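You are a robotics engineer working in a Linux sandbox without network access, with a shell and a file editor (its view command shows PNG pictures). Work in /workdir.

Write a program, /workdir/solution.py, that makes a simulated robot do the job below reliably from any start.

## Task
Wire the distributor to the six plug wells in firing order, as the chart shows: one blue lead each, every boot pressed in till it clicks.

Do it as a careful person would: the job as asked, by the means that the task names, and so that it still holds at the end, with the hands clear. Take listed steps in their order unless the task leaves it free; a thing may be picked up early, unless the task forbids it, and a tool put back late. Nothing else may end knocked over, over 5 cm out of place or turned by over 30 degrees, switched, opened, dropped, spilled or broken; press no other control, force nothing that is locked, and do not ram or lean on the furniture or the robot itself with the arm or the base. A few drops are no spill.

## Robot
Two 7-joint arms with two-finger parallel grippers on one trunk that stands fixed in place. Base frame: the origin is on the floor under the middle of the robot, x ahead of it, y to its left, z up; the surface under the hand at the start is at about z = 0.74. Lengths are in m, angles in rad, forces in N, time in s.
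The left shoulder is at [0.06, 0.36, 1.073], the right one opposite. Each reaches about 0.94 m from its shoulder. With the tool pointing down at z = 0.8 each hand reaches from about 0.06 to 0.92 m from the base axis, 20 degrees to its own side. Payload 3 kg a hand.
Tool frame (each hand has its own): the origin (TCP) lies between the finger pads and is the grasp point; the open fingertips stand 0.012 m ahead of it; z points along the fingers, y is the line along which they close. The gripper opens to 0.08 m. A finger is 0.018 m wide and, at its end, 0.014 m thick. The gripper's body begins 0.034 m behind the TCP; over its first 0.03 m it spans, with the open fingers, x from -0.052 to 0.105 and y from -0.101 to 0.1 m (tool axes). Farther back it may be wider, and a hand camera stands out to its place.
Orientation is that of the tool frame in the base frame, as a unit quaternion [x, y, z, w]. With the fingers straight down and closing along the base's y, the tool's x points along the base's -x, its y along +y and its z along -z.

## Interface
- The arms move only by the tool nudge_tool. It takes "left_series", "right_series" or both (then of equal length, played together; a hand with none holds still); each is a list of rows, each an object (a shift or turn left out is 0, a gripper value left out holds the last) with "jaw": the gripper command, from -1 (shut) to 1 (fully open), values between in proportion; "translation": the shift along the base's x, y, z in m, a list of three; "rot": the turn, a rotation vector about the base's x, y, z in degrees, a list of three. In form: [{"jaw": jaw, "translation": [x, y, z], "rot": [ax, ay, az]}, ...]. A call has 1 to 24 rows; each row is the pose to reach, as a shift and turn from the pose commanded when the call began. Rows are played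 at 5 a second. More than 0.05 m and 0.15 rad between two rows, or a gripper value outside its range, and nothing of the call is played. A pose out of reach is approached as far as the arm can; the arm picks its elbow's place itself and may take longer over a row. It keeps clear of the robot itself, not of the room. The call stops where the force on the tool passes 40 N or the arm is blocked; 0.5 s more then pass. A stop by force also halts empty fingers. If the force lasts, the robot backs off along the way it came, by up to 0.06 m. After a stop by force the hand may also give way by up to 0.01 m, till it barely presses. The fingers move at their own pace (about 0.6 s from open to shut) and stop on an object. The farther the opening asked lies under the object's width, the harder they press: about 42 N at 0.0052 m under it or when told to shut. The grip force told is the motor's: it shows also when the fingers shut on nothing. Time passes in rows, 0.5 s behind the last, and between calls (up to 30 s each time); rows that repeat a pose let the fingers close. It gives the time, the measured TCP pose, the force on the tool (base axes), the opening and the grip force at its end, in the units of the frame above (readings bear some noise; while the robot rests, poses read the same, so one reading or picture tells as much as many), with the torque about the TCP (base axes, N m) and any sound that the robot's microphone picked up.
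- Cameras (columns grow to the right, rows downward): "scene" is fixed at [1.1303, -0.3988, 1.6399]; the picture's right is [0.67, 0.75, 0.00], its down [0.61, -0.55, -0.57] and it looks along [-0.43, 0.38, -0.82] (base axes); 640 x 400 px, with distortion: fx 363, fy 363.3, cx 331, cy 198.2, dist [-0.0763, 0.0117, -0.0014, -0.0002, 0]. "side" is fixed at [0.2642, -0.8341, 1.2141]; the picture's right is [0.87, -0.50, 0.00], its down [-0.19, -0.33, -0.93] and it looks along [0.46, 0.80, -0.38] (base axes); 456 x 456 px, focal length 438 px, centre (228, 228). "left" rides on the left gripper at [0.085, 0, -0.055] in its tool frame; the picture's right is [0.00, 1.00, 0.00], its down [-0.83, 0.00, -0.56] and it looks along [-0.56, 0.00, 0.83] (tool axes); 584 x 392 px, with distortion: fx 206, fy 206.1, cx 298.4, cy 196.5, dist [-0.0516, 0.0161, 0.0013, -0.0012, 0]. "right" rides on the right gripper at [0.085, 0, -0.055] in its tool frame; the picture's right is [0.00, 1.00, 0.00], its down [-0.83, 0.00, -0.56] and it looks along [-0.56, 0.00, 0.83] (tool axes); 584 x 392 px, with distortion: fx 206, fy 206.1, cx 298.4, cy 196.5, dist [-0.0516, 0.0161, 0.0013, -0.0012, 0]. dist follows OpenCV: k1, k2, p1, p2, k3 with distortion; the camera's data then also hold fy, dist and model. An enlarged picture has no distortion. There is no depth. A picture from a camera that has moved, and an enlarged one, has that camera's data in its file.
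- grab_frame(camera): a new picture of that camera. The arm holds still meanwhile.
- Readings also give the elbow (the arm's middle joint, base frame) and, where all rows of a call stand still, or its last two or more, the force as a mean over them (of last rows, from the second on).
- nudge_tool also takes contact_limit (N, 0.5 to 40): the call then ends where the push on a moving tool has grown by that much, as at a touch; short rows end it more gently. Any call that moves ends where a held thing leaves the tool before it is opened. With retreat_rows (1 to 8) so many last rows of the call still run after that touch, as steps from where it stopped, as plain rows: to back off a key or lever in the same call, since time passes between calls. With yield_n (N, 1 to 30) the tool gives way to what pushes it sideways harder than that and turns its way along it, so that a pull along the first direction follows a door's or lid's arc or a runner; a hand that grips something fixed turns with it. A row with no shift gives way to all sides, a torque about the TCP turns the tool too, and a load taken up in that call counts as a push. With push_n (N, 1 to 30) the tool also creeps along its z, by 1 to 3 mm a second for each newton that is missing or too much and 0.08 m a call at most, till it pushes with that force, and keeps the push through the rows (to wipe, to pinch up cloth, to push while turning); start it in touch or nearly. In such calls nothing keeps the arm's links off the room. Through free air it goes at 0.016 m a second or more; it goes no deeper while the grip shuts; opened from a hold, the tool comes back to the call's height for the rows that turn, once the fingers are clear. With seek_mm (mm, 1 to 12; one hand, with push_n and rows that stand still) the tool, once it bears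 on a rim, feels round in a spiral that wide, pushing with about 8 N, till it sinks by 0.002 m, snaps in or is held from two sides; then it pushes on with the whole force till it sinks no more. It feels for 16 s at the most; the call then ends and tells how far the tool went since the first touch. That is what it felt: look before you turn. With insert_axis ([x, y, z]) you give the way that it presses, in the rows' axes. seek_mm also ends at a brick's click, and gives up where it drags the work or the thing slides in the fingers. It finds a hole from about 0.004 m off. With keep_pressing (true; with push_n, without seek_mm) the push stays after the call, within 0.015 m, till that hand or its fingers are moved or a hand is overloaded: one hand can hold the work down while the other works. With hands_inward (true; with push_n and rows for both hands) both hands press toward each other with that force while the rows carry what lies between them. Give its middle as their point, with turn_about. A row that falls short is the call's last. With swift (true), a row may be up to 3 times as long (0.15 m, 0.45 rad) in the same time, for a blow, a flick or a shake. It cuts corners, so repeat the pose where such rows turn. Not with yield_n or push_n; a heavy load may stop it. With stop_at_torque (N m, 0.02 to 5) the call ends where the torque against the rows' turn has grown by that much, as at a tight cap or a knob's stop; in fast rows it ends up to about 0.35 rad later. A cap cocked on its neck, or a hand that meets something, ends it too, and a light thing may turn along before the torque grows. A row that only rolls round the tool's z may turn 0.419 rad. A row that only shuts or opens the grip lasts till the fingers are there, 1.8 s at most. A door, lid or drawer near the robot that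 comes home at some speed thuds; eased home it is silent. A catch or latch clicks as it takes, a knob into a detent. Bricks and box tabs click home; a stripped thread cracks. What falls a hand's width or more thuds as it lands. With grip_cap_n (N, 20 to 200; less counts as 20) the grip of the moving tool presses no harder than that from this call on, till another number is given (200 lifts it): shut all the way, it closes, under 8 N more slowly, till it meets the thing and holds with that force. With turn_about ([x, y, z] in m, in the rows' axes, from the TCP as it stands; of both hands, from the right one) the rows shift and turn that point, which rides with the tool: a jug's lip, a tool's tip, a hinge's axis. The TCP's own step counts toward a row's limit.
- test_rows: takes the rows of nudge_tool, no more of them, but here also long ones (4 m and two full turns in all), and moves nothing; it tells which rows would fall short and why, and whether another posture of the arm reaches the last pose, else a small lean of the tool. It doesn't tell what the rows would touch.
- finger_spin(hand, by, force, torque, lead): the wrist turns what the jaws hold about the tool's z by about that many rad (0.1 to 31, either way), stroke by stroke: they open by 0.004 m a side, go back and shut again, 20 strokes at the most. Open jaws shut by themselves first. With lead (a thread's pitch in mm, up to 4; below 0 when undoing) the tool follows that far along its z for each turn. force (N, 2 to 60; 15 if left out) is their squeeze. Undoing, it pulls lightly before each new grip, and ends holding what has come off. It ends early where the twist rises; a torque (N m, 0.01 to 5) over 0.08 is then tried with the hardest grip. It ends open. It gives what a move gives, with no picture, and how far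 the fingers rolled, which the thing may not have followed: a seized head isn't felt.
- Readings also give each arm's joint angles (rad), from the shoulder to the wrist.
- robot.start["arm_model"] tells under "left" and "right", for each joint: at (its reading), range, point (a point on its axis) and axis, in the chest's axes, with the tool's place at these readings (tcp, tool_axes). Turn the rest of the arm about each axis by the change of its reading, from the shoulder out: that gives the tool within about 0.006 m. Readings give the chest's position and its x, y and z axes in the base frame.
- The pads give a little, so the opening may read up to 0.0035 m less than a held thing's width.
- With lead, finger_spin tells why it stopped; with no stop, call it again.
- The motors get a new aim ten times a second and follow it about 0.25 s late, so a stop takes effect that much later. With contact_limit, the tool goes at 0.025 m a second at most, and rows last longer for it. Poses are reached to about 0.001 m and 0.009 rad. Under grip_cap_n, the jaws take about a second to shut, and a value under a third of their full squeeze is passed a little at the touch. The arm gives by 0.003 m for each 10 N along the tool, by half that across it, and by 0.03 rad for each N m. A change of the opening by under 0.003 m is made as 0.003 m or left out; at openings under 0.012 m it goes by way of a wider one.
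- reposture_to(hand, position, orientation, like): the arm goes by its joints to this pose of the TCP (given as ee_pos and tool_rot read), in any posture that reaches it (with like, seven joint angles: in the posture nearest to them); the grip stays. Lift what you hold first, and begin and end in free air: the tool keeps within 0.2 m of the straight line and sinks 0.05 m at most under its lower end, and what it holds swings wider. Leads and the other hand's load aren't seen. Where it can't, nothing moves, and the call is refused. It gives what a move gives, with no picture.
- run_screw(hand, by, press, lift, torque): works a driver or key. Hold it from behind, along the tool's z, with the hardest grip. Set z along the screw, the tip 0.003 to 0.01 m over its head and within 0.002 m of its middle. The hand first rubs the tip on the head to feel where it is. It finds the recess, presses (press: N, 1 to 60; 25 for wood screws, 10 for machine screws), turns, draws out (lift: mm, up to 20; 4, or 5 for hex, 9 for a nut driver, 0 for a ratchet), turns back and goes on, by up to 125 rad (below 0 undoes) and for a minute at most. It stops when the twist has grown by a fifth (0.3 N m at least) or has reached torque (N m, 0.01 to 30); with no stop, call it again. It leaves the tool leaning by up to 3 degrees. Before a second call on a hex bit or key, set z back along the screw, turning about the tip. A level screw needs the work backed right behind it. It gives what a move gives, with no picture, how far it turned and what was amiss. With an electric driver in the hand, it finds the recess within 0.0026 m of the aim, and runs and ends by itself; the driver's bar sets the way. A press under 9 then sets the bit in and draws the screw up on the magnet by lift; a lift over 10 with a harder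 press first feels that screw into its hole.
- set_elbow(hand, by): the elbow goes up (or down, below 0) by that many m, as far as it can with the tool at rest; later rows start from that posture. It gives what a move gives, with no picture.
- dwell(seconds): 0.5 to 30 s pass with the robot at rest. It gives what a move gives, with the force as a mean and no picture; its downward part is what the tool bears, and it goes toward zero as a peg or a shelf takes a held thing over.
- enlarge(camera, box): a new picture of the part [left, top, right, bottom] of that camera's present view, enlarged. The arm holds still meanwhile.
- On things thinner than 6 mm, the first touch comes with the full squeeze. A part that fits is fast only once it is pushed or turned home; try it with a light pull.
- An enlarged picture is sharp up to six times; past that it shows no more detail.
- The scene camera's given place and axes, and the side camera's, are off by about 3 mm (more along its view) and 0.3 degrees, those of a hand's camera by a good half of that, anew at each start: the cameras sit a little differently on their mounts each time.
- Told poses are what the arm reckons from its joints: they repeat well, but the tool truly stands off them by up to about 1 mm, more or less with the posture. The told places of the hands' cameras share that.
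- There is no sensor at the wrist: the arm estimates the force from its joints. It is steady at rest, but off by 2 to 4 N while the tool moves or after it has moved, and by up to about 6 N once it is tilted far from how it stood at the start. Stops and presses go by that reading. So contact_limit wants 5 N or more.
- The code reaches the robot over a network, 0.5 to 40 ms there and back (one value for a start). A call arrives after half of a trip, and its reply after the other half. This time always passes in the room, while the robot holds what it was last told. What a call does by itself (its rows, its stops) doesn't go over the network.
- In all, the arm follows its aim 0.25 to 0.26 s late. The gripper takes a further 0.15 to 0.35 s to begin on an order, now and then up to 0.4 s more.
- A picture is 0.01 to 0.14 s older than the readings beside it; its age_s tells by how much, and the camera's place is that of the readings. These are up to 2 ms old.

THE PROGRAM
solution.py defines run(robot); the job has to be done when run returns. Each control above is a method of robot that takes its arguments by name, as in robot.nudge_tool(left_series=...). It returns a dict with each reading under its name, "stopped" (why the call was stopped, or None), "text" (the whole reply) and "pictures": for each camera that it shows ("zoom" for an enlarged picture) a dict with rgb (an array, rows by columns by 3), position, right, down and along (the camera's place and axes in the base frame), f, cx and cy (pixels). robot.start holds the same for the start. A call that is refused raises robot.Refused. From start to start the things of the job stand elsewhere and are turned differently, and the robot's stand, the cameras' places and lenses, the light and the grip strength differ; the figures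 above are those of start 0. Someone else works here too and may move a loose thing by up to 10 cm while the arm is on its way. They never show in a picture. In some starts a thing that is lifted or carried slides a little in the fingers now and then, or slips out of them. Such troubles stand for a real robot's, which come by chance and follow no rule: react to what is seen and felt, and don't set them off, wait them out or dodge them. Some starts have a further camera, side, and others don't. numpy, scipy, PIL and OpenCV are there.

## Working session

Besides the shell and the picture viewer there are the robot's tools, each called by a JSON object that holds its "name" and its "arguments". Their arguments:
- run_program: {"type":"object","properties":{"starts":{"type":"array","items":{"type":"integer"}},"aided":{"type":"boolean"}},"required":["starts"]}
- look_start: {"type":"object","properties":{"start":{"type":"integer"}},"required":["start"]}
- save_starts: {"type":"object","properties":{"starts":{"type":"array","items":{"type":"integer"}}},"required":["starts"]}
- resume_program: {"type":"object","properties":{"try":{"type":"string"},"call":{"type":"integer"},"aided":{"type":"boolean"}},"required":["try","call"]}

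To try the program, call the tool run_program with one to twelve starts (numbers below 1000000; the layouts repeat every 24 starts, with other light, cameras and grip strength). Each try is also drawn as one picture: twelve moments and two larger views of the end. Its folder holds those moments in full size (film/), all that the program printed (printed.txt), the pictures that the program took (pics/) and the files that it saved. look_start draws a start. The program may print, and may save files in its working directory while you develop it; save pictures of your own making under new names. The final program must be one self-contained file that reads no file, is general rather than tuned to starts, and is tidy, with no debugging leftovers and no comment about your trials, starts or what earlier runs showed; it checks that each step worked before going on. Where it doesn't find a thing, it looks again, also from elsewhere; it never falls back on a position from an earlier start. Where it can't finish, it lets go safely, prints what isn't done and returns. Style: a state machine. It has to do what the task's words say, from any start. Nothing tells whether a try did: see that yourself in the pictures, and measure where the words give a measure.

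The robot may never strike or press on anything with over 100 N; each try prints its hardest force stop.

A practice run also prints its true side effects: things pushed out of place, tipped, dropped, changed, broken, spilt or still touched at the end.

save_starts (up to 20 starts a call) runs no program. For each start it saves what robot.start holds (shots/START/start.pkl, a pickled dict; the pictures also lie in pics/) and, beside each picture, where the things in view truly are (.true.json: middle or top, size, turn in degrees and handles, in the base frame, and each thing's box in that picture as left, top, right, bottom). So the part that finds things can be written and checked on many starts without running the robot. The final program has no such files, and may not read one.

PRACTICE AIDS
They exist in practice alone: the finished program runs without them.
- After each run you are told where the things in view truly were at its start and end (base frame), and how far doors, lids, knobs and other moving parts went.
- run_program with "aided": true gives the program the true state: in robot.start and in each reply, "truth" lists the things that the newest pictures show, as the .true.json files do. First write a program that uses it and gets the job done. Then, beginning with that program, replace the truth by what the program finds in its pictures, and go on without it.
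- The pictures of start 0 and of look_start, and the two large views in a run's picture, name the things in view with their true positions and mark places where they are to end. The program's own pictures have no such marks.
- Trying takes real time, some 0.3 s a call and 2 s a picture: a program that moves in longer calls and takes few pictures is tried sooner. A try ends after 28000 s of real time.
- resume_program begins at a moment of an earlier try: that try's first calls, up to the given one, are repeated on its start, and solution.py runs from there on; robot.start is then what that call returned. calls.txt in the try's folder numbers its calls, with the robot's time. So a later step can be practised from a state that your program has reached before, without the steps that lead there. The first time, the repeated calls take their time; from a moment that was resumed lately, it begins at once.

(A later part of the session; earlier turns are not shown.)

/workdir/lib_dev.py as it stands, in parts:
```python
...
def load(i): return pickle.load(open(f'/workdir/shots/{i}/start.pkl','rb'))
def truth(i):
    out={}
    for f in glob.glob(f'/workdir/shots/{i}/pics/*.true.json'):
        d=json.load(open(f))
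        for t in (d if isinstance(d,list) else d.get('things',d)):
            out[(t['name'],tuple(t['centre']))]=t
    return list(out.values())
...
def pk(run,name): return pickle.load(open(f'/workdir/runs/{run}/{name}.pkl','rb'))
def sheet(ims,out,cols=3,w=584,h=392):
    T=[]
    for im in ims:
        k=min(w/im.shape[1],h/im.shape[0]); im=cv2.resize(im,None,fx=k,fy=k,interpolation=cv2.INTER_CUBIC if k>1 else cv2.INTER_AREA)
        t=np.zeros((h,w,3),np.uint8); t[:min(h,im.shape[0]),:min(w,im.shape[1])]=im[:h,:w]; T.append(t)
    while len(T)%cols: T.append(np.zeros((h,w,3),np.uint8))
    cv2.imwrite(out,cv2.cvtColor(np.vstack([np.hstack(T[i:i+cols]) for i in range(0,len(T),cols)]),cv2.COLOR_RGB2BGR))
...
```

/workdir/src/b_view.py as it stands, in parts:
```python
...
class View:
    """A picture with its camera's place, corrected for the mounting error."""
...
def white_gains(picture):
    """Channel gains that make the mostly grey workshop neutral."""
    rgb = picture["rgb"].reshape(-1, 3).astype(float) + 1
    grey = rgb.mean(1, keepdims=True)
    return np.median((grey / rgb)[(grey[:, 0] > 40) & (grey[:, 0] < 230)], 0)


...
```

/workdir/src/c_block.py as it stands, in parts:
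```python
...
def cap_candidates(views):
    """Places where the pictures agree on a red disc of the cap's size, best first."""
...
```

```bash
cd /workdir; cat dev.py lib_dev.py kin.py base.py exp.py t1.py
```

```text
import glob,pickle,os,sys,time
exec(''.join(open(f).read() for f in sorted(glob.glob('/workdir/src/[a-y]_*.py'))))
from lib_dev import truth,pk,sheet
np.set_printoptions(precision=4,suppress=True,linewidth=170)
def survey(run):
    d=pk(run,'data'); pics=d['start']['pictures']; gains={k:white_gains(p) for k,p in pics.items()}
    foot=cap_candidates([View(p,gains=gains[k]) for k,p in pics.items()])[0]
    T=match_tester(View(d['cal'][0][1],gains=gains['left']),foot)
    S=[(h,View(p,gains=gains[h])) for h,p in d['cal']]; S=[(h,v,hole_pixels(v,T)) for h,v in S]
    T,m=calibrate(T,S)
    return d,T,m,gains
def draw_boot(im,v,b,col=(0,255,0)):
    p=v.project(np.array([b.at(TIP),b.at(FACE),b.at(TAIL)])).astype(int)
    cv2.line(im,tuple(map(int,p[0])),tuple(map(int,p[2])),col,1); cv2.circle(im,tuple(map(int,p[1])),2,col,-1)
import numpy as np, cv2, pickle, json, glob
def load(i): return pickle.load(open(f'/workdir/shots/{i}/start.pkl','rb'))
def truth(i):
    out={}
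    for f in glob.glob(f'/workdir/shots/{i}/pics/*.true.json'):
        d=json.load(open(f))
        for t in (d if isinstance(d,list) else d.get('things',d)):
            out[(t['name'],tuple(t['centre']))]=t
    return list(out.values())
def proj(c,P):
    P=np.asarray(P,float)-c['position']
    x=P@c['right'];y=P@c['down'];z=P@c['along']
    x=x/z;y=y/z
    if 'dist' in c:
        k1,k2,p1,p2,k3=c['dist'];r=x*x+y*y;g=1+k1*r+k2*r*r+k3*r**3
        x,y=x*g+2*p1*x*y+p2*(r+2*x*x),y*g+p1*(r+2*y*y)+2*p2*x*y
    return np.stack([c['f']*x+c['cx'],c.get('fy',c['f'])*y+c['cy']],-1)
def ortho(c,z,x0=0.45,x1=1.0,y0=-0.5,y1=0.5,res=0.001):
    xs=np.arange(x1,x0,-res);ys=np.arange(y1,y0,-res)
    X,Y=np.meshgrid(xs,ys,indexing='ij')
    uv=proj(c,np.stack([X,Y,np.full_like(X,z)],-1)).astype(np.float32)
    return cv2.remap(c['rgb'],uv[...,0],uv[...,1],cv2.INTER_CUBIC)
def pk(run,name): return pickle.load(open(f'/workdir/runs/{run}/{name}.pkl','rb'))
def sheet(ims,out,cols=3,w=584,h=392):
    T=[]
    for im in ims:
        k=min(w/im.shape[1],h/im.shape[0]); im=cv2.resize(im,None,fx=k,fy=k,interpolation=cv2.INTER_CUBIC if k>1 else cv2.INTER_AREA)
        t=np.zeros((h,w,3),np.uint8); t[:min(h,im.shape[0]),:min(w,im.shape[1])]=im[:h,:w]; T.append(t)
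    while len(T)%cols: T.append(np.zeros((h,w,3),np.uint8))
    cv2.imwrite(out,cv2.cvtColor(np.vstack([np.hstack(T[i:i+cols]) for i in range(0,len(T),cols)]),cv2.COLOR_RGB2BGR))
def ray(c,uv):
    uv=np.asarray(uv,float)
    x=(uv[...,0]-c['cx'])/c['f'];y=(uv[...,1]-c['cy'])/c.get('fy',c['f'])
    if 'dist' in c:
        k1,k2,p1,p2,k3=c['dist'];x0,y0=x,y
        for _ in range(12):
            r=x*x+y*y;g=1+k1*r+k2*r*r+k3*r**3
            x,y=(x0-2*p1*x*y-p2*(r+2*x*x))/g,(y0-p1*(r+2*y*y)-2*p2*x*y)/g
    d=x[...,None]*c['right']+y[...,None]*c['down']+c['along']
    return d/np.linalg.norm(d,axis=-1,keepdims=True)
def tri(*obs):
    A=np.zeros((3,3));b=np.zeros(3)
    for c,uv in obs:
        d=ray(c,uv);M=np.eye(3)-np.outer(d,d);A+=M;b+=M@c['position']
    return np.linalg.solve(A,b)
def onz(c,uv,z):
    d=ray(c,uv);return c['position']+d*((z-c['position'][2])/d[...,2])[...,None]
import numpy as np
from scipy.spatial.transform import Rotation as Rot
class Arm:
    def __init__(s, model, chest):
        s.at=np.array(model['at']); s.lo,s.hi=np.array(model['range']).T
        s.point=np.array(model['point'])+chest; s.axis=np.array(model['axis']); s.axis/=np.linalg.norm(s.axis,axis=1,keepdims=True)
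        s.tcp=np.array(model['tcp'])+chest; s.tool=Rot.from_matrix(np.array(model['tool_axes']).T).as_matrix()
        s.K=np.array([np.cross(np.eye(3),a) for a in s.axis])
    def forward(s,q):
        n=len(q); R=np.tile(np.eye(3),(n,1,1)); t=np.zeros((n,3)); P=[];A=[]
        for j in range(7):
            P.append(R@s.point[j]+t); A.append(R@s.axis[j])
            a=(q[:,j]-s.at[j])[:,None,None]; K=s.K[j]
            R=R@(np.eye(3)+np.sin(a)*K+(1-np.cos(a))*(K@K)); t=P[-1]-R@s.point[j]
        return R@s.tcp+t,R@s.tool,np.stack(P,1),np.stack(A,1)
    def solve(s,p,R,q,steps=60):
        q=np.array(q,float); mid=(s.lo+s.hi)/2; half=(s.hi-s.lo)/2
        for k in range(steps):
            pp,RR,P,A=s.forward(q)
            e=np.c_[p-pp,0.3*Rot.from_matrix(R@RR.transpose(0,2,1)).as_rotvec()]
            J=np.concatenate([np.cross(A,pp[:,None]-P),0.3*A],2).transpose(0,2,1)
            Ji=J.transpose(0,2,1)@np.linalg.inv(J@J.transpose(0,2,1)+2e-4*np.eye(6))
            g=(np.exp(-(q-s.lo)/0.3)-np.exp(-(s.hi-q)/0.3))*0.3*(k<steps-10)
            d=(Ji@(e-(J@g[...,None])[...,0])[...,None])[...,0]+g
            d/=np.maximum(1,np.abs(d).max(1,keepdims=True)/0.3)
            q=np.clip(q+d,s.lo,s.hi)
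        margin=np.minimum(q-s.lo,s.hi-q).min(1)
        return q,np.where(np.linalg.norm(e,axis=1)<0.002,margin,-1)
import numpy as np, cv2, pickle, time, os
from scipy.spatial.transform import Rotation as Rot
DOWN = np.array([[-1.,0,0],[0,1,0],[0,0,-1]])
def rv(v): return Rot.from_rotvec(v).as_matrix()
class Bot:
    def __init__(s, robot):
        s.r=robot; s.last=robot.start; s.n=0
        s.cmd={h:s.pose(h) for h in ('left','right')}
    def pose(s,h): return np.array(s.last[h+'_ee_pos']), Rot.from_quat(s.last[h+'_tool_rot']).as_matrix()
    def move(s,h,p=None,R=None,jaw=None,step=0.04,astep=0.13,hold=0,**kw):
        p0,R0=s.cmd[h]
        p=p0 if p is None else np.array(p,float); R=R0 if R is None else R
        w=Rot.from_matrix(R@R0.T).as_rotvec()
        n=max(1,int(np.ceil(max(np.linalg.norm(p-p0)/step,np.linalg.norm(w)/astep))))
        k=0
        while k<n:
            m=min(24-hold,n-k)
            rows=[dict(translation=list((p-p0)*j/n),rot=list(np.degrees(w)*j/n)) for j in range(1,m+1)]
            rows+= [dict(rows[-1]) for _ in range(hold)]
            if jaw is not None: rows[0]['jaw']=jaw
            s.last=s.r.nudge_tool(**{h+'_series':rows},**kw); k+=m
            if s.last['stopped']:
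                print('STOP',s.last['stopped']); s.cmd[h]=s.pose(h); return s.last
        pm,Rm=s.pose(h)
        if np.linalg.norm(pm-p)>0.004 or Rot.from_matrix(Rm@R.T).magnitude()>0.03:
            print('SHORT',np.round(pm-p,4),[l for l in s.last['text'].split('\n') if not l.startswith(('left_','right_','chest','time'))]); p,R=pm,Rm
        s.cmd[h]=(p,R); return s.last
    def snap(s,cam,name,box=None):
        o=s.r.grab_frame(camera=cam) if box is None else s.r.enlarge(camera=cam,box=box)
        c=o['pictures'][cam if box is None else 'zoom']
        pickle.dump(dict(c,reply={k:v for k,v in o.items() if k!='pictures'}),open(name+'.pkl','wb'))
        return c
def brief(o,h):
    print('  t',o['time_s'],'p',o[h+'_ee_pos'],'F',o[h+'_contact_force'],'T',o[h+'_ft_torque'],'op',o[h+'_opening'],o[h+'_finger_force'],'q',o[h+'_joint angles'],o['stopped'],[ (k,o[k]) for k in o if k not in KEYS])
KEYS=None
def grasp_R(pin,up,th):
    pin=np.array(pin,float);up=np.array(up,float)
    z=np.sin(th)*pin-np.cos(th)*up; x=np.cos(th)*pin+np.sin(th)*up
    return np.stack([x,np.cross(z,x),z],1)
def jaw(w): return w/0.04-1
def extra(o): return [l for l in o['text'].split('\n') if not l.startswith(('left_','right_','chest','time','left joints','right joints','stops so'))]
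def run(robot):
    b=Bot(robot); t=time.time()
    pics=robot.start['pictures']; gains={k:white_gains(p) for k,p in pics.items()}
    cands=cap_candidates([View(p,gains=gains[k]) for k,p in pics.items()]); foot=cands[0]
    data=dict(start=robot.start,cal=[],side={},chart=[])
    def look(h,pts):
        p,R=b.pose(h); c0=pics[h]; p0=np.array(robot.start[h+'_ee_pos']); R0=Rot.from_quat(robot.start[h+'_tool_rot']).as_matrix(); M=R@R0.T
        c=dict(c0,position=p+M@(c0['position']-p0),**{k:M@c0[k] for k in('right','down','along')})
        uv=View(c).project(np.array(pts)); lo=np.maximum(uv.min(0),0); hi=np.minimum(uv.max(0),[584,392])
        return robot.enlarge(camera=h,box=[int(lo[0]),int(lo[1]),int(hi[0]),int(hi[1])])['pictures']['zoom']
    def cam(h,off,yaw,pitch):
        s=SIDE[h]; R=turn(Z,-s*yaw)@turn(Y,pitch)@FINGERS_DOWN
        b.move(h,foot+np.array(off)*[1,s,1]-R@CAMERA_AT,R,step=0.048,astep=0.145)
    for h in HANDS: cam(h,(-0.2,0.33,0.38),0,5)
    for h in HANDS:
        s=SIDE[h]
        box=foot+grid([-0.22,0.33],[s*0.12,s*0.52],[0]).reshape(-1,3)
        v=[look(h,box)]
        cam(h,(-0.16,0.2,0.33),0,5); v.append(look(h,box)); data['side'][h]=v
        for off,yaw,pitch in [((-0.14,0.03,0.31),0,8),((-0.04,0.15,0.31),80,8),((-0.03,0.27,0.28),85,-22)]:
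            cam(h,off,yaw,pitch); data['cal'].append((h,look(h,foot+grid([-0.09,0.09],[-0.15,0.15],[0.09]).reshape(-1,3))))
        cam(h,(-0.17,0.12,0.33),10,-25); data['chart'].append(look(h,foot+grid([0.1,0.36],[-0.24,0.24],[0,0.33]).reshape(-1,3)))
        cam(h,(-0.2,0.33,0.38),0,5); print(b.last[h+'_joint angles'])
    pickle.dump(data,open('data.pkl','wb'))
    T=match_tester(View(data['cal'][0][1],gains=gains['left']),foot)
    S=[(h,View(p,gains=gains[h])) for h,p in data['cal']]; S=[(h,v,hole_pixels(v,T)) for h,v in S]
    T,m=calibrate(T,S)
    print(len(cands),np.round(foot,3),np.round(T.foot,4),round(T.yaw,2),round(T.first_tower,2),[len(s[2]) for s in S],{k:np.round(x*1000,1).tolist() for k,x in m.items()},round(time.time()-t))
from dev import *
for s in (1,2,17,21):
    d,T,m,g=survey(f'008_start{s}'); tr=[t for t in truth(s) if t['name']=='lead boot']
    for h in HANDS:
        t0=time.time(); V=[View(p,m[h],g[h]) for p in d['side'][h]]
        B=find_boots(V,lambda p:(p[...,2]>0.73)&(p[...,2]<0.9))
        print(s,h,round(time.time()-t0,1))
        for b in B:
            t=min(tr,key=lambda t:np.linalg.norm(t['centre']-b.centre))
            print('   ',round(b.score,2),b.centre,(b.centre-t['centre']).round(4),round((np.degrees(np.arctan2(b.axis[1],b.axis[0]))-t['yaw'])%180-90,1),round(np.degrees(b.axis[2]),1))
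```

```bash
cd /workdir; python t1.py; ls runs/007_start0 runs/007_start0/pics runs/008_start1 v | head -120
```

```text
1 left 0.3
    0.78 [0.3594 0.117  0.7469] [ 0.0004  0.     -0.0021] 0.8 -0.5
    0.74 [0.4644 0.255  0.7464] [ 0.1374  0.043  -0.0026] -3.8 0.6
    0.72 [0.3275 0.2122 0.7453] [ 0.0005  0.0002 -0.0037] 0.2 -3.3
    0.64 [0.6294 0.2199 0.7467] [ 0.0014  0.0019 -0.0023] 0.4 0.8
    0.56 [0.6602 0.1582 0.7465] [ 0.0022  0.0012 -0.0025] 0.3 1.1
1 right 0.3
    0.8 [ 0.3405 -0.3034  0.7453] [ 0.0025  0.0016 -0.0037] -0.3 -0.3
    0.79 [ 0.3491 -0.3602  0.7447] [ 0.0021  0.0008 -0.0043] -0.2 -0.6
    0.6 [ 0.4671 -0.2596  0.7451] [ 0.0021  0.0024 -0.0039] -1.1 -1.4
    0.58 [ 0.6412 -0.4434  0.7461] [ 0.0042  0.0016 -0.0029] -0.1 7.8
    0.56 [ 0.6399 -0.2688  0.7462] [ 0.0039  0.0032 -0.0028] -0.0 1.3
2 left 0.3
    0.77 [0.6425 0.3044 0.7476] [ 0.0955  0.1174 -0.0014] -23.2 1.9
    0.76 [0.5488 0.1845 0.7499] [ 0.0018 -0.0025  0.0009] -0.2 0.9
    0.73 [0.5618 0.1277 0.7506] [ 0.0018 -0.0023  0.0016] -0.2 -0.2
    0.57 [0.8214 0.311  0.7541] [ 0.0024 -0.002  -0.0009] -0.8 4.0
    0.54 [0.8606 0.1598 0.7494] [ 0.0016 -0.0022  0.0004] 0.3 1.4
    0.5 [0.5544 0.1654 0.8515] [ 0.0074 -0.0216  0.1025] -0.4 -37.5
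2 right 0.3
    0.83 [ 0.5442 -0.244   0.7484] [ 0.0002 -0.002  -0.0016] -0.3 -0.6
    0.78 [ 0.6076 -0.3367  0.7477] [-0.0004 -0.0027 -0.0013] -0.3 0.8
    0.76 [ 0.6    -0.4504  0.7484] [-0.     -0.0024 -0.0006] -0.4 0.7
    0.53 [ 0.9004 -0.4273  0.7482] [ 0.0004 -0.0033 -0.0008] -1.5 1.0
    0.5 [ 0.894  -0.2388  0.7475] [ 0.002  -0.0028 -0.0015] 0.0 1.0
17 left 0.4
    0.83 [0.36   0.1932 0.7481] [ 0.001  -0.0008 -0.0009] 0.7 -0.1
    0.81 [0.338  0.3363 0.7486] [ 0.003   0.0923 -0.0004] 5.6 0.2
    0.77 [0.3354 0.243  0.7483] [ 0.0004 -0.001  -0.0007] 0.5 0.5
    0.61 [0.6362 0.255  0.7479] [ 0.0002 -0.002  -0.0011] -0.6 4.1
    0.6 [0.6361 0.3788 0.748 ] [ 0.0001  0.1218 -0.001 ] 5.4 3.4
    0.57 [0.661  0.2132 0.7477] [ 0.001  -0.0018 -0.0013] -0.0 4.4
17 right 0.3
    0.81 [ 0.4849 -0.4554  0.7491] [ 0.0009 -0.0014  0.0001] 2.0 -2.4
    0.8 [ 0.3944 -0.4204  0.7489] [ 0.0014 -0.0014 -0.0001] 1.8 -1.4
    0.76 [ 0.4712 -0.3169  0.7482] [ 0.0022 -0.0019 -0.0008] 0.2 1.5
    0.43 [ 0.6839 -0.3374  0.7487] [ 0.0019 -0.0024 -0.0003] -1.3 0.9
21 left 0.3
    0.77 [0.4383 0.3186 0.7499] [-0.0017 -0.0014  0.0009] -0.3 -0.7
    0.75 [0.5292 0.3544 0.7493] [0.0892 0.0344 0.0003] 4.0 1.8
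    0.62 [0.4905 0.2423 0.7507] [-0.0015 -0.0007  0.0017] -0.4 1.0
    0.53 [0.738  0.3189 0.7491] [-0.003  -0.0021  0.0001] 0.4 0.3
    0.45 [0.7896 0.2465 0.7498] [-0.0034 -0.0015  0.0008] -0.7 -0.5
21 right 0.3
    0.82 [ 0.4525 -0.1234  0.7514] [-0.0015 -0.0014  0.0004] 88.6 5.6
    0.81 [ 0.4528 -0.2856  0.7494] [-0.0012 -0.0006  0.0004] -0.1 1.3
    0.79 [ 0.4778 -0.2366  0.75  ] [-0.0012 -0.0006  0.001 ] -0.0 0.5
    0.69 [ 0.7212 -0.2611  0.7512] [-0.0018 -0.0011  0.0002] -88.5 8.9
    0.54 [ 0.7667 -0.1507  0.7493] [-0.0023 -0.0007  0.0003] 0.0 0.9
runs/007_start0:
calls.txt
film
film.png
g0.pkl
g1.pkl
g3.pkl
g6.pkl
pics
printed.txt
r0.pkl
s0.pkl
s1.pkl
s2.pkl
s3.pkl
solution.py

runs/007_start0/pics:
000_left.json
000_left.png
000_right.json
000_right.png
000_scene.json
000_scene.png
000_side.json
000_side.png
006_zoom.json
006_zoom.png
010_zoom.json
010_zoom.png
012_zoom.json
012_zoom.png
013_right.json
013_right.png
019_zoom.json
019_zoom.png
021_zoom.json
021_zoom.png
022_zoom.json
022_zoom.png
071_zoom.json
071_zoom.png
076_zoom.json
076_zoom.png

runs/008_start1:
calls.txt
data.pkl
film
film.png
pics
printed.txt
solution.py

v:
a.png
b.png
c.png
```

```bash
cd /workdir; python -c "
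from lib_dev import *
ims=[load(i)['pictures']['scene']['rgb'][60:400,60:580] for i in range(12)]
sheet(ims,'v/scenes_a.png',3,600,392)
ims=[load(i)['pictures']['scene']['rgb'][60:400,60:580] for i in range(12,24)]
sheet(ims,'v/scenes_b.png',3,600,392)
ims=[]
for s in (1,2,17,21):
    d=pk(f'008_start{s}','data')
    for h in ('left','right'): ims+= [d['side'][h][0]['rgb']]
sheet(ims,'v/sides.png',3)
"
```

```text
(no output)
```

View /workdir/v/scenes_a.png

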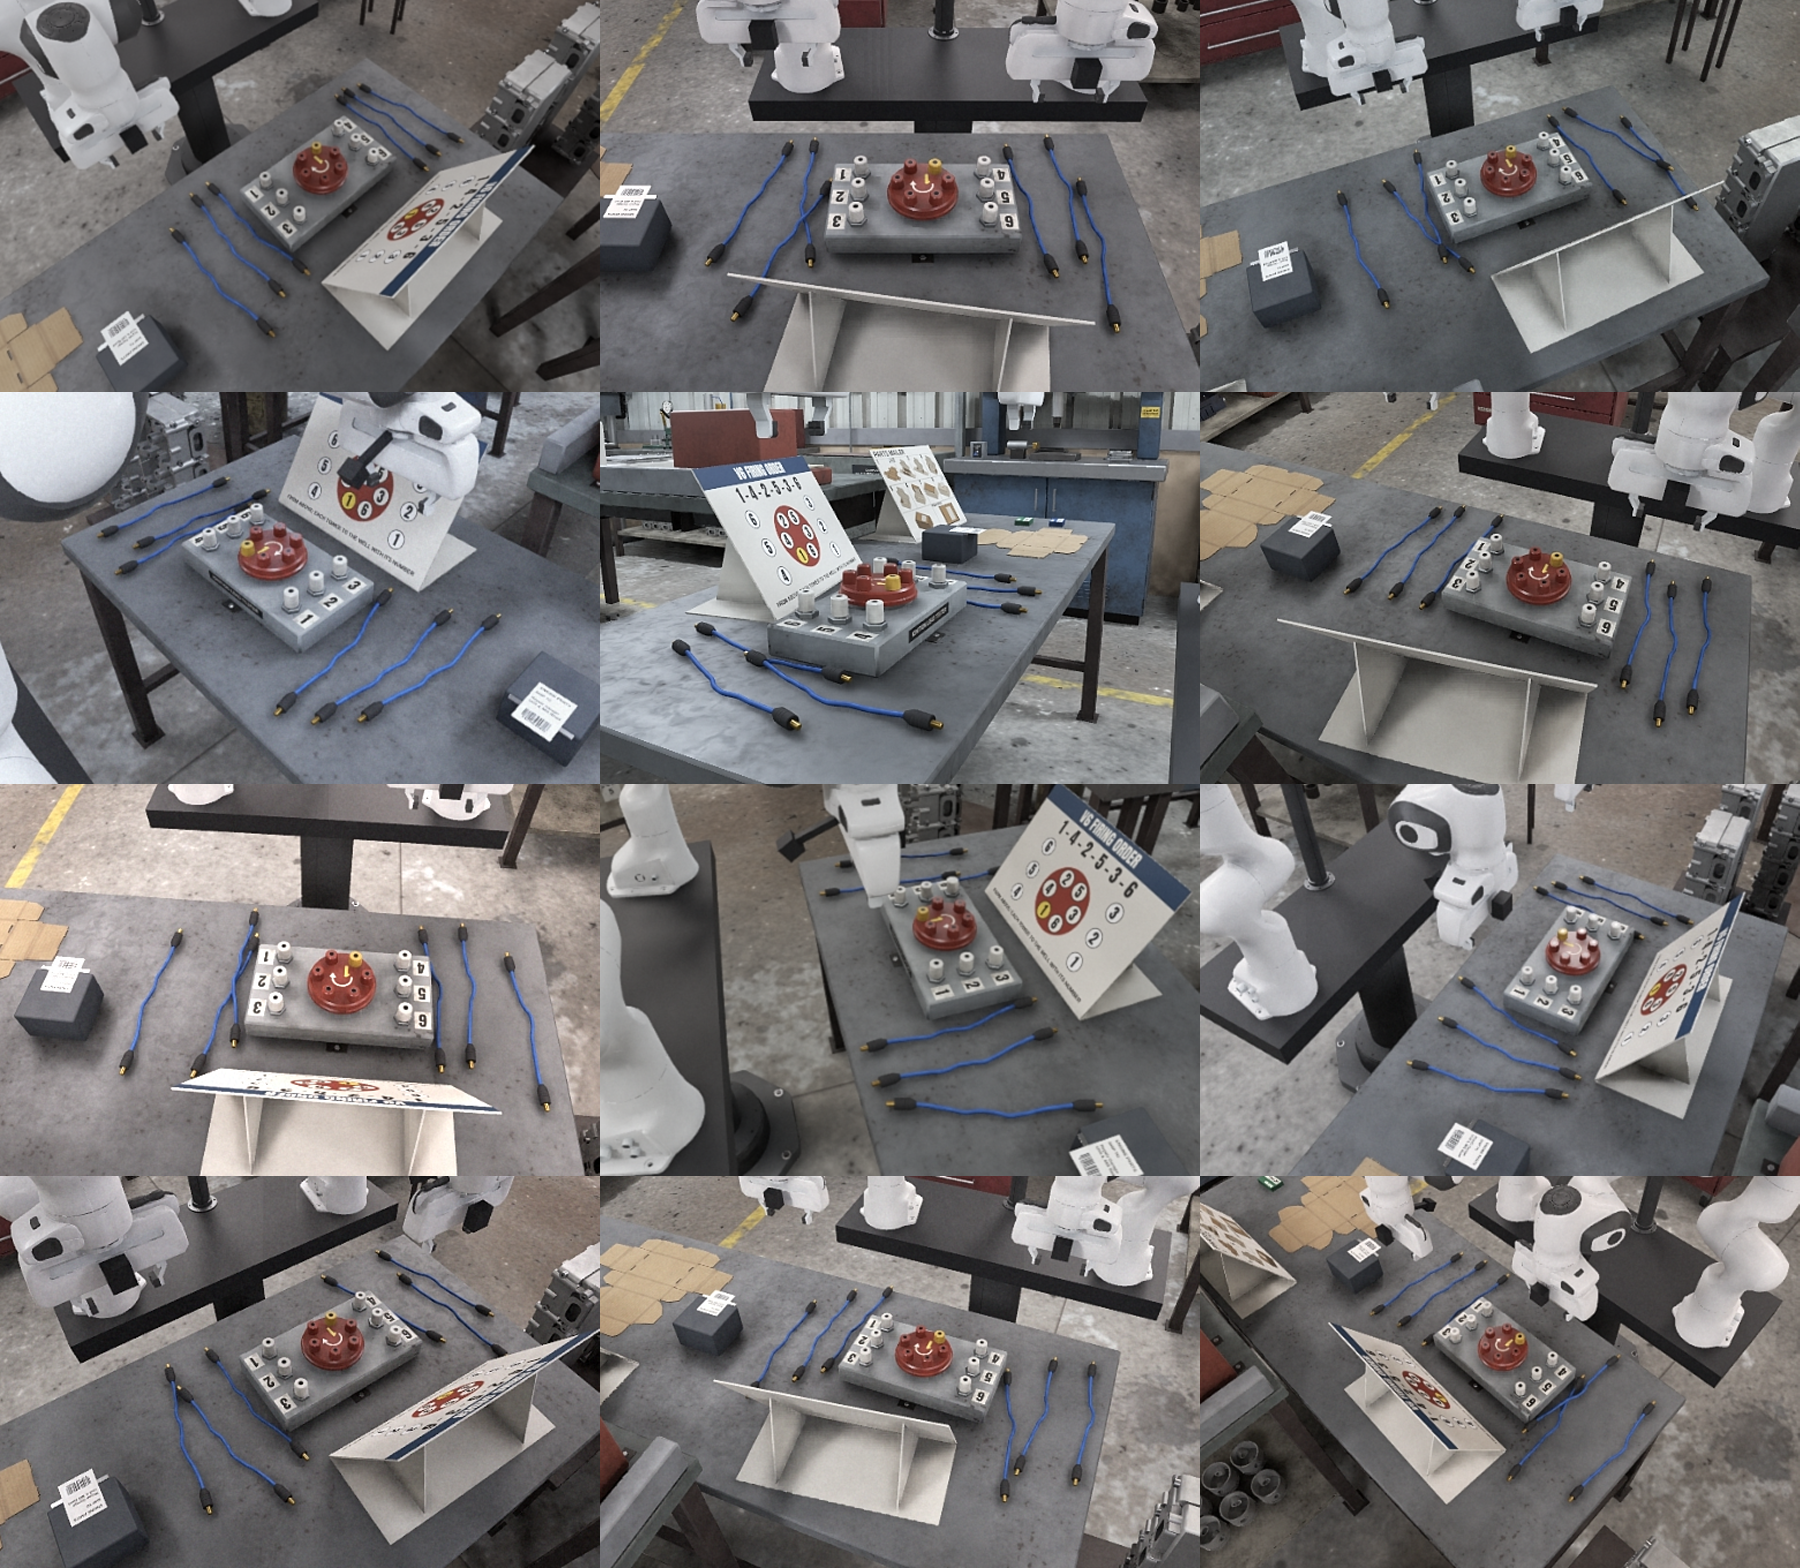

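View /workdir/v/sides.png

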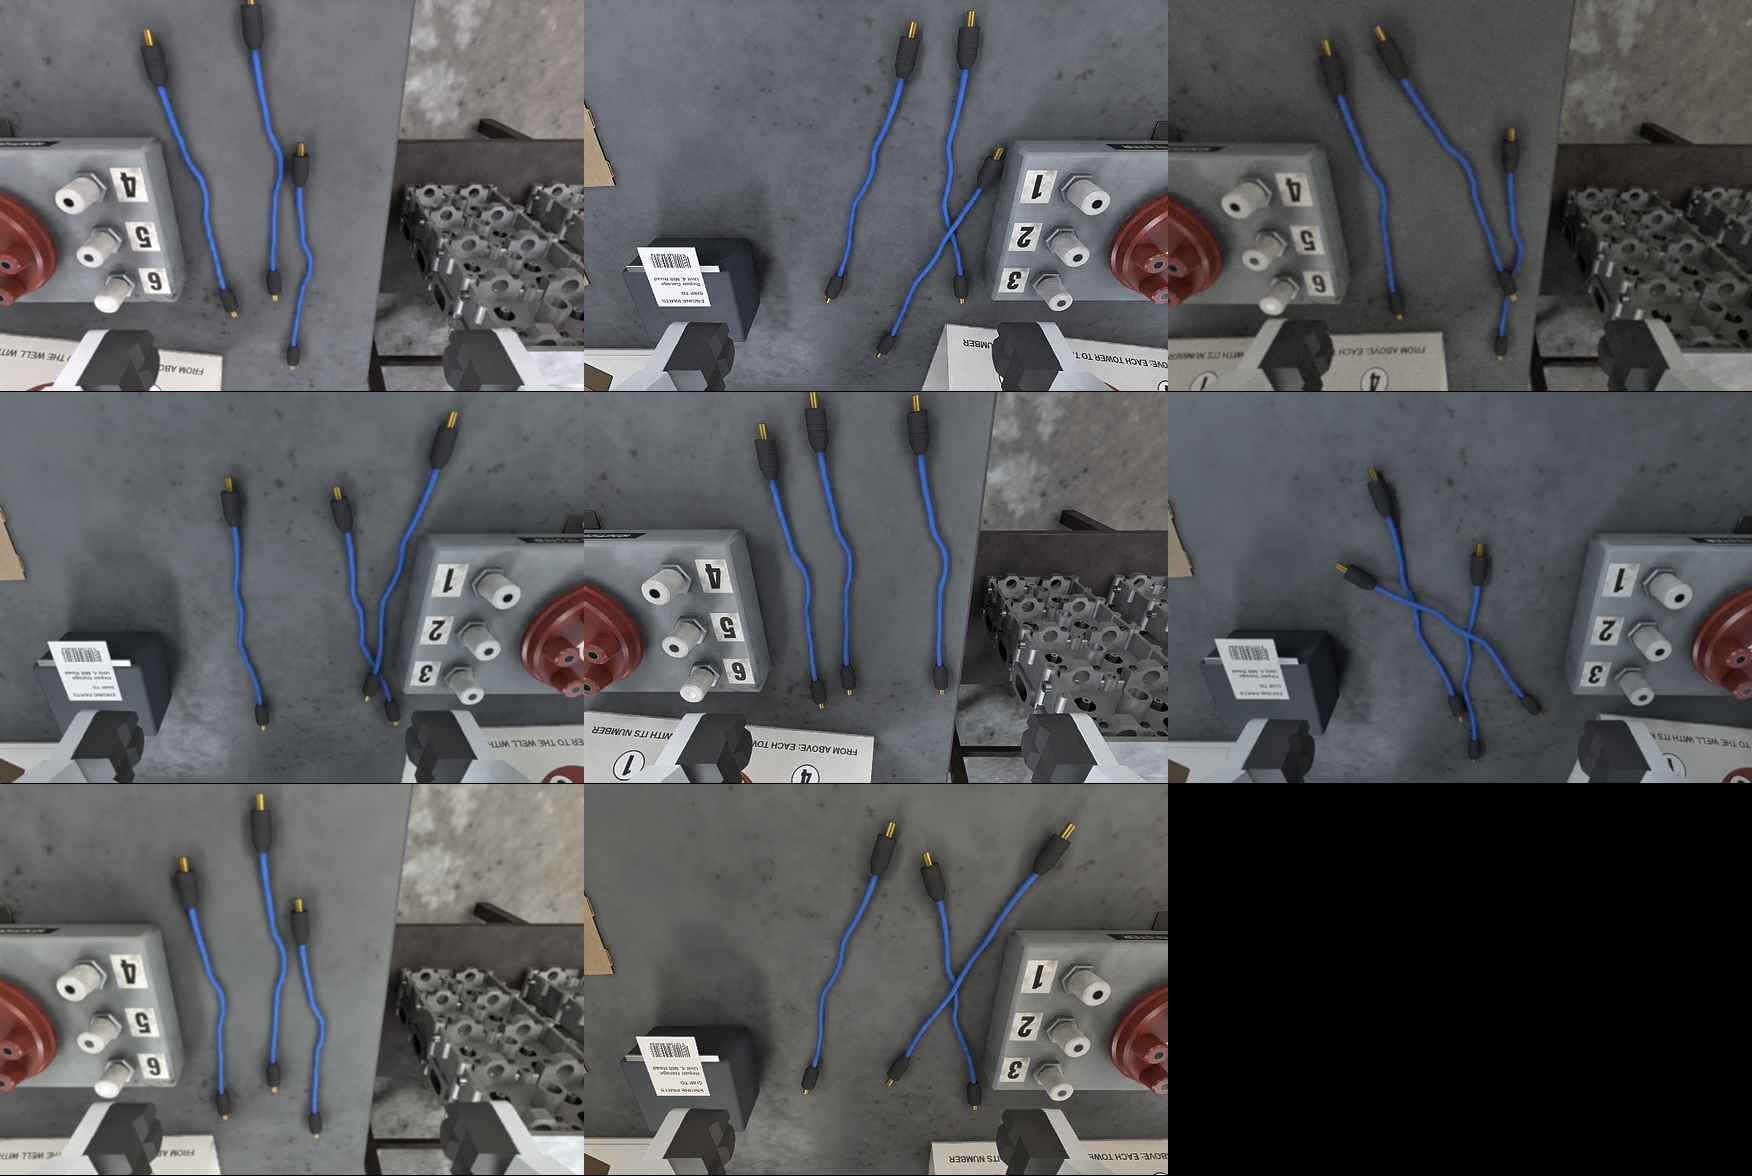

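View /workdir/runs/007_start0/film.png

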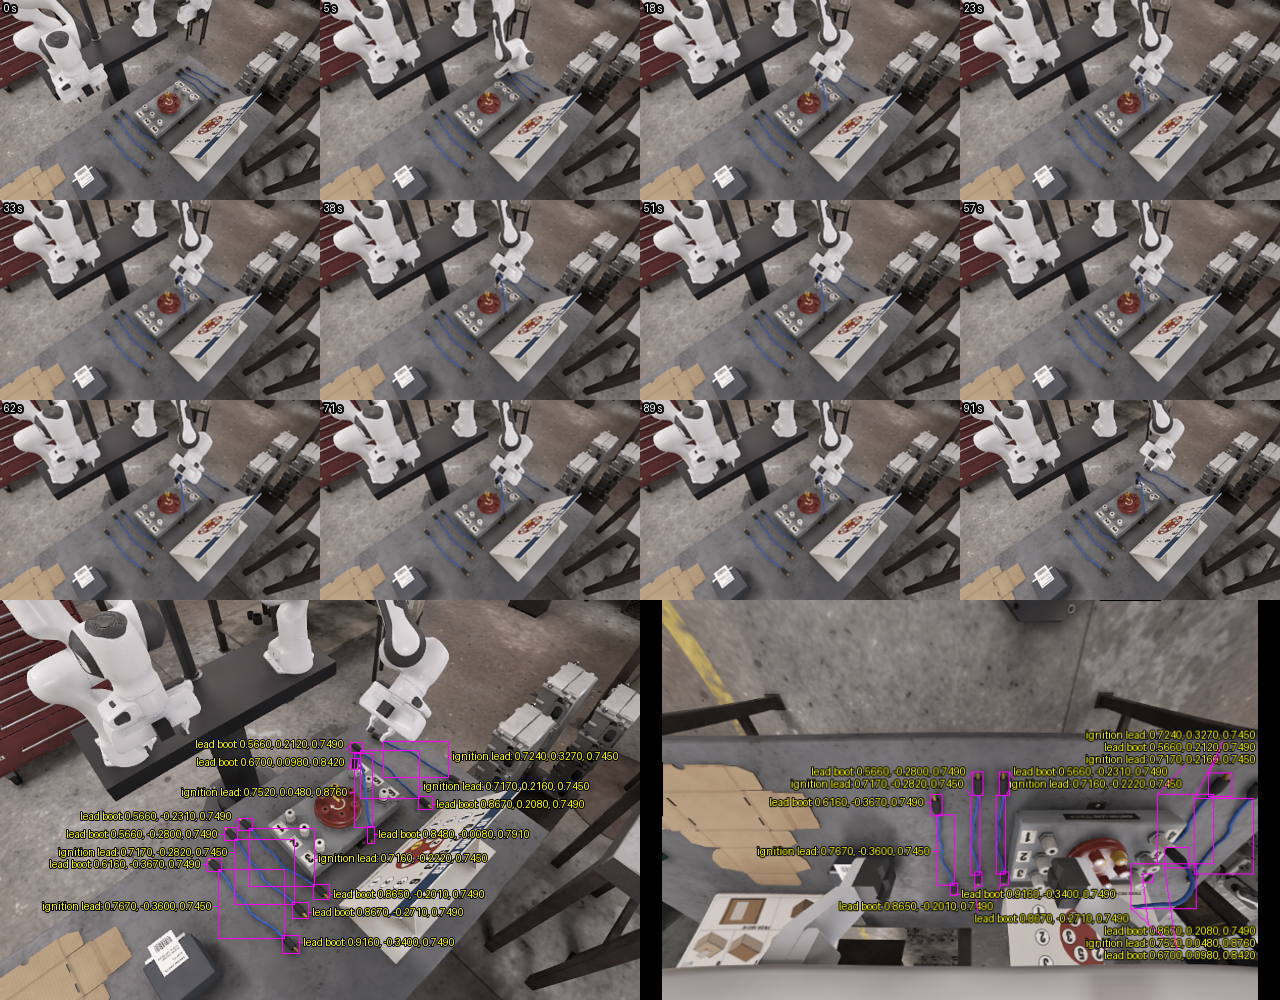

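```bash
cd /workdir; cat > t2.py <<'E'
from dev import *
from lib_dev import load
import pickle
L={}
ims=[]
for s in range(24):
    st=load(s); pics=st['pictures']; g={k:white_gains(p) for k,p in pics.items()}
    foot=cap_candidates([View(p,gains=g[k]) for k,p in pics.items()])[0]
    tr=truth(s); L[s]=(foot,tr)
    im=np.full((560,1100,3),90,np.uint8)
    def px(p): return (int(550-(p[1]-foot[1])*1000*0.9),int(320-(p[0]-foot[0])*1000*0.9))
    cv2.rectangle(im,px(foot+[0.093,0.175,0]),px(foot-[0.093,0.175,0]),(200,200,200),-1)
    for t in tr:
        c=np.array(t['centre']); a=np.radians(t['yaw']); d=np.array([np.cos(a),np.sin(a),0]); e=np.array([-d[1],d[0],0]); sz=t['size']
        col={'lead boot':(0,0,0),'ignition lead':(50,90,255)}.get(t['name'],(255,255,0))
        P=np.array([px(c+i*d*sz[0]/2+j*e*sz[1]/2) for i,j in((1,1),(1,-1),(-1,-1),(-1,1))])
        cv2.polylines(im,[P],True,col,3)
    cv2.putText(im,f'{s} {foot[:2].round(2)}',(400,540),0,1.2,(255,255,255),3); ims.append(im)
    if s<2: print([(t['name'],t['size']) for t in tr if 'lead' not in t['name']], tr[0])
pickle.dump(L,open('layouts.pkl','wb'))
sheet(ims,'v/a.png',4,470,240)
print({t['name'] for s in L for t in L[s][1]})
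print(load(0)['arm_model']['left']['range'])
E
python t2.py
```

```text
Traceback (most recent call last):
  File "/workdir/t2.py", line 14, in <module>
    c=np.array(t['centre']); a=np.radians(t['yaw']); d=np.array([np.cos(a),np.sin(a),0]); e=np.array([-d[1],d[0],0]); sz=t['size']
                                          ~^^^^^^^
KeyError: 'yaw'
```

View /workdir/v/a.png

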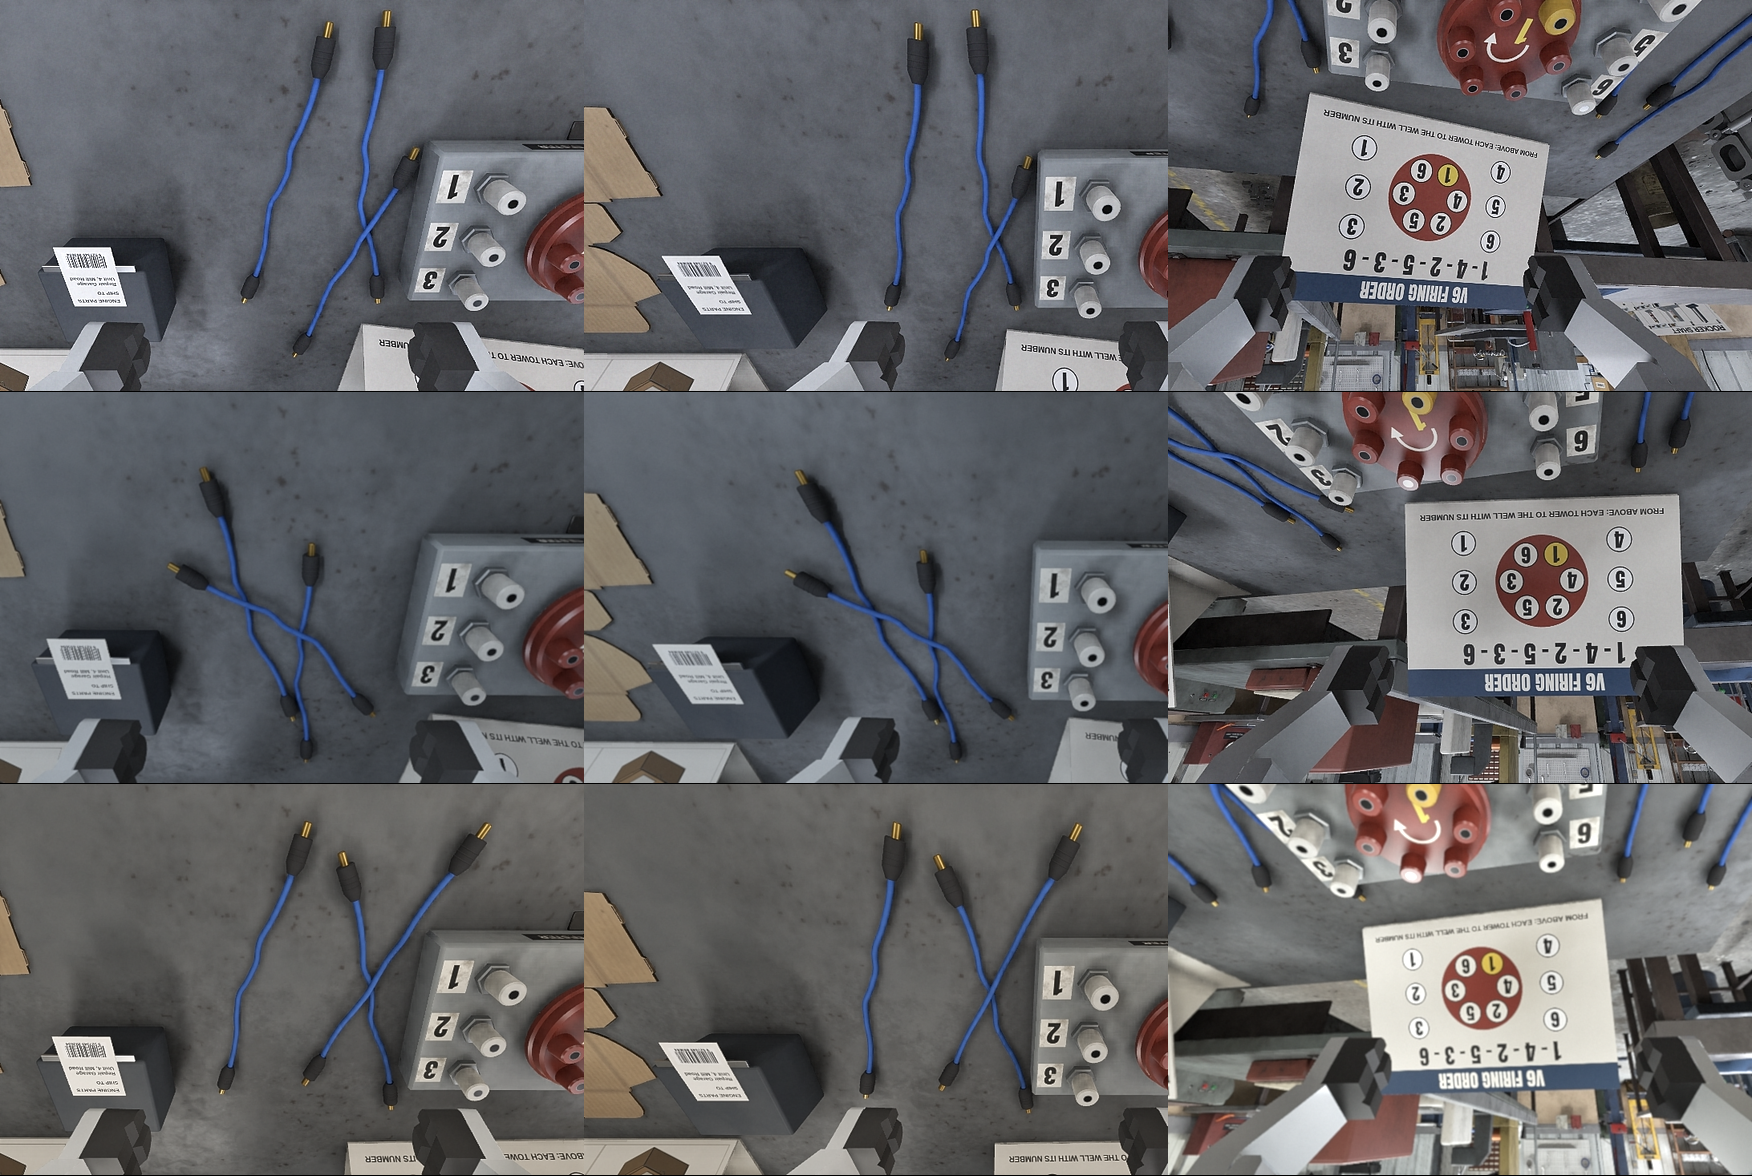

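```bash
cd /workdir; sed -i "s/t\['yaw'\]/t.get('yaw',0)/" t2.py; python t2.py
```

```text
Traceback (most recent call last):
  File "/workdir/t2.py", line 14, in <module>
    c=np.array(t['centre']); a=np.radians(t.get('yaw',0)); d=np.array([np.cos(a),np.sin(a),0]); e=np.array([-d[1],d[0],0]); sz=t['size']
                                                                                                                               ~^^^^^^^^
KeyError: 'size'
```

```bash
cd /workdir; sed -i "s/t\['size'\]/t.get('size',[0.01,0.01])/g" t2.py; python t2.py
```

```text
[] {'name': 'ignition lead', 'centre': [0.716, -0.222, 0.745], 'corners': [[0.843, -0.203, 0.749], [0.588, -0.229, 0.749], [0.588, -0.229, 0.749], [0.843, -0.203, 0.749]], 'top_z': 0.749, 'box': [50, 108, 73, 136]}
[] {'name': 'ignition lead', 'centre': [0.489, -0.299, 0.745], 'corners': [[0.614, -0.275, 0.749], [0.361, -0.304, 0.749], [0.361, -0.304, 0.749], [0.614, -0.275, 0.749]], 'top_z': 0.749, 'box': [-4, 58, 24, 97]}
{'lead boot', 'ignition lead'}
[[-2.86234, 2.86234], [-1.72788, 1.72788], [-2.86234, 2.86234], [0.10472, 3.03687], [-2.86234, 2.86234], [-0.57596, 3.12414], [-3.64774, 2.07694]]
```

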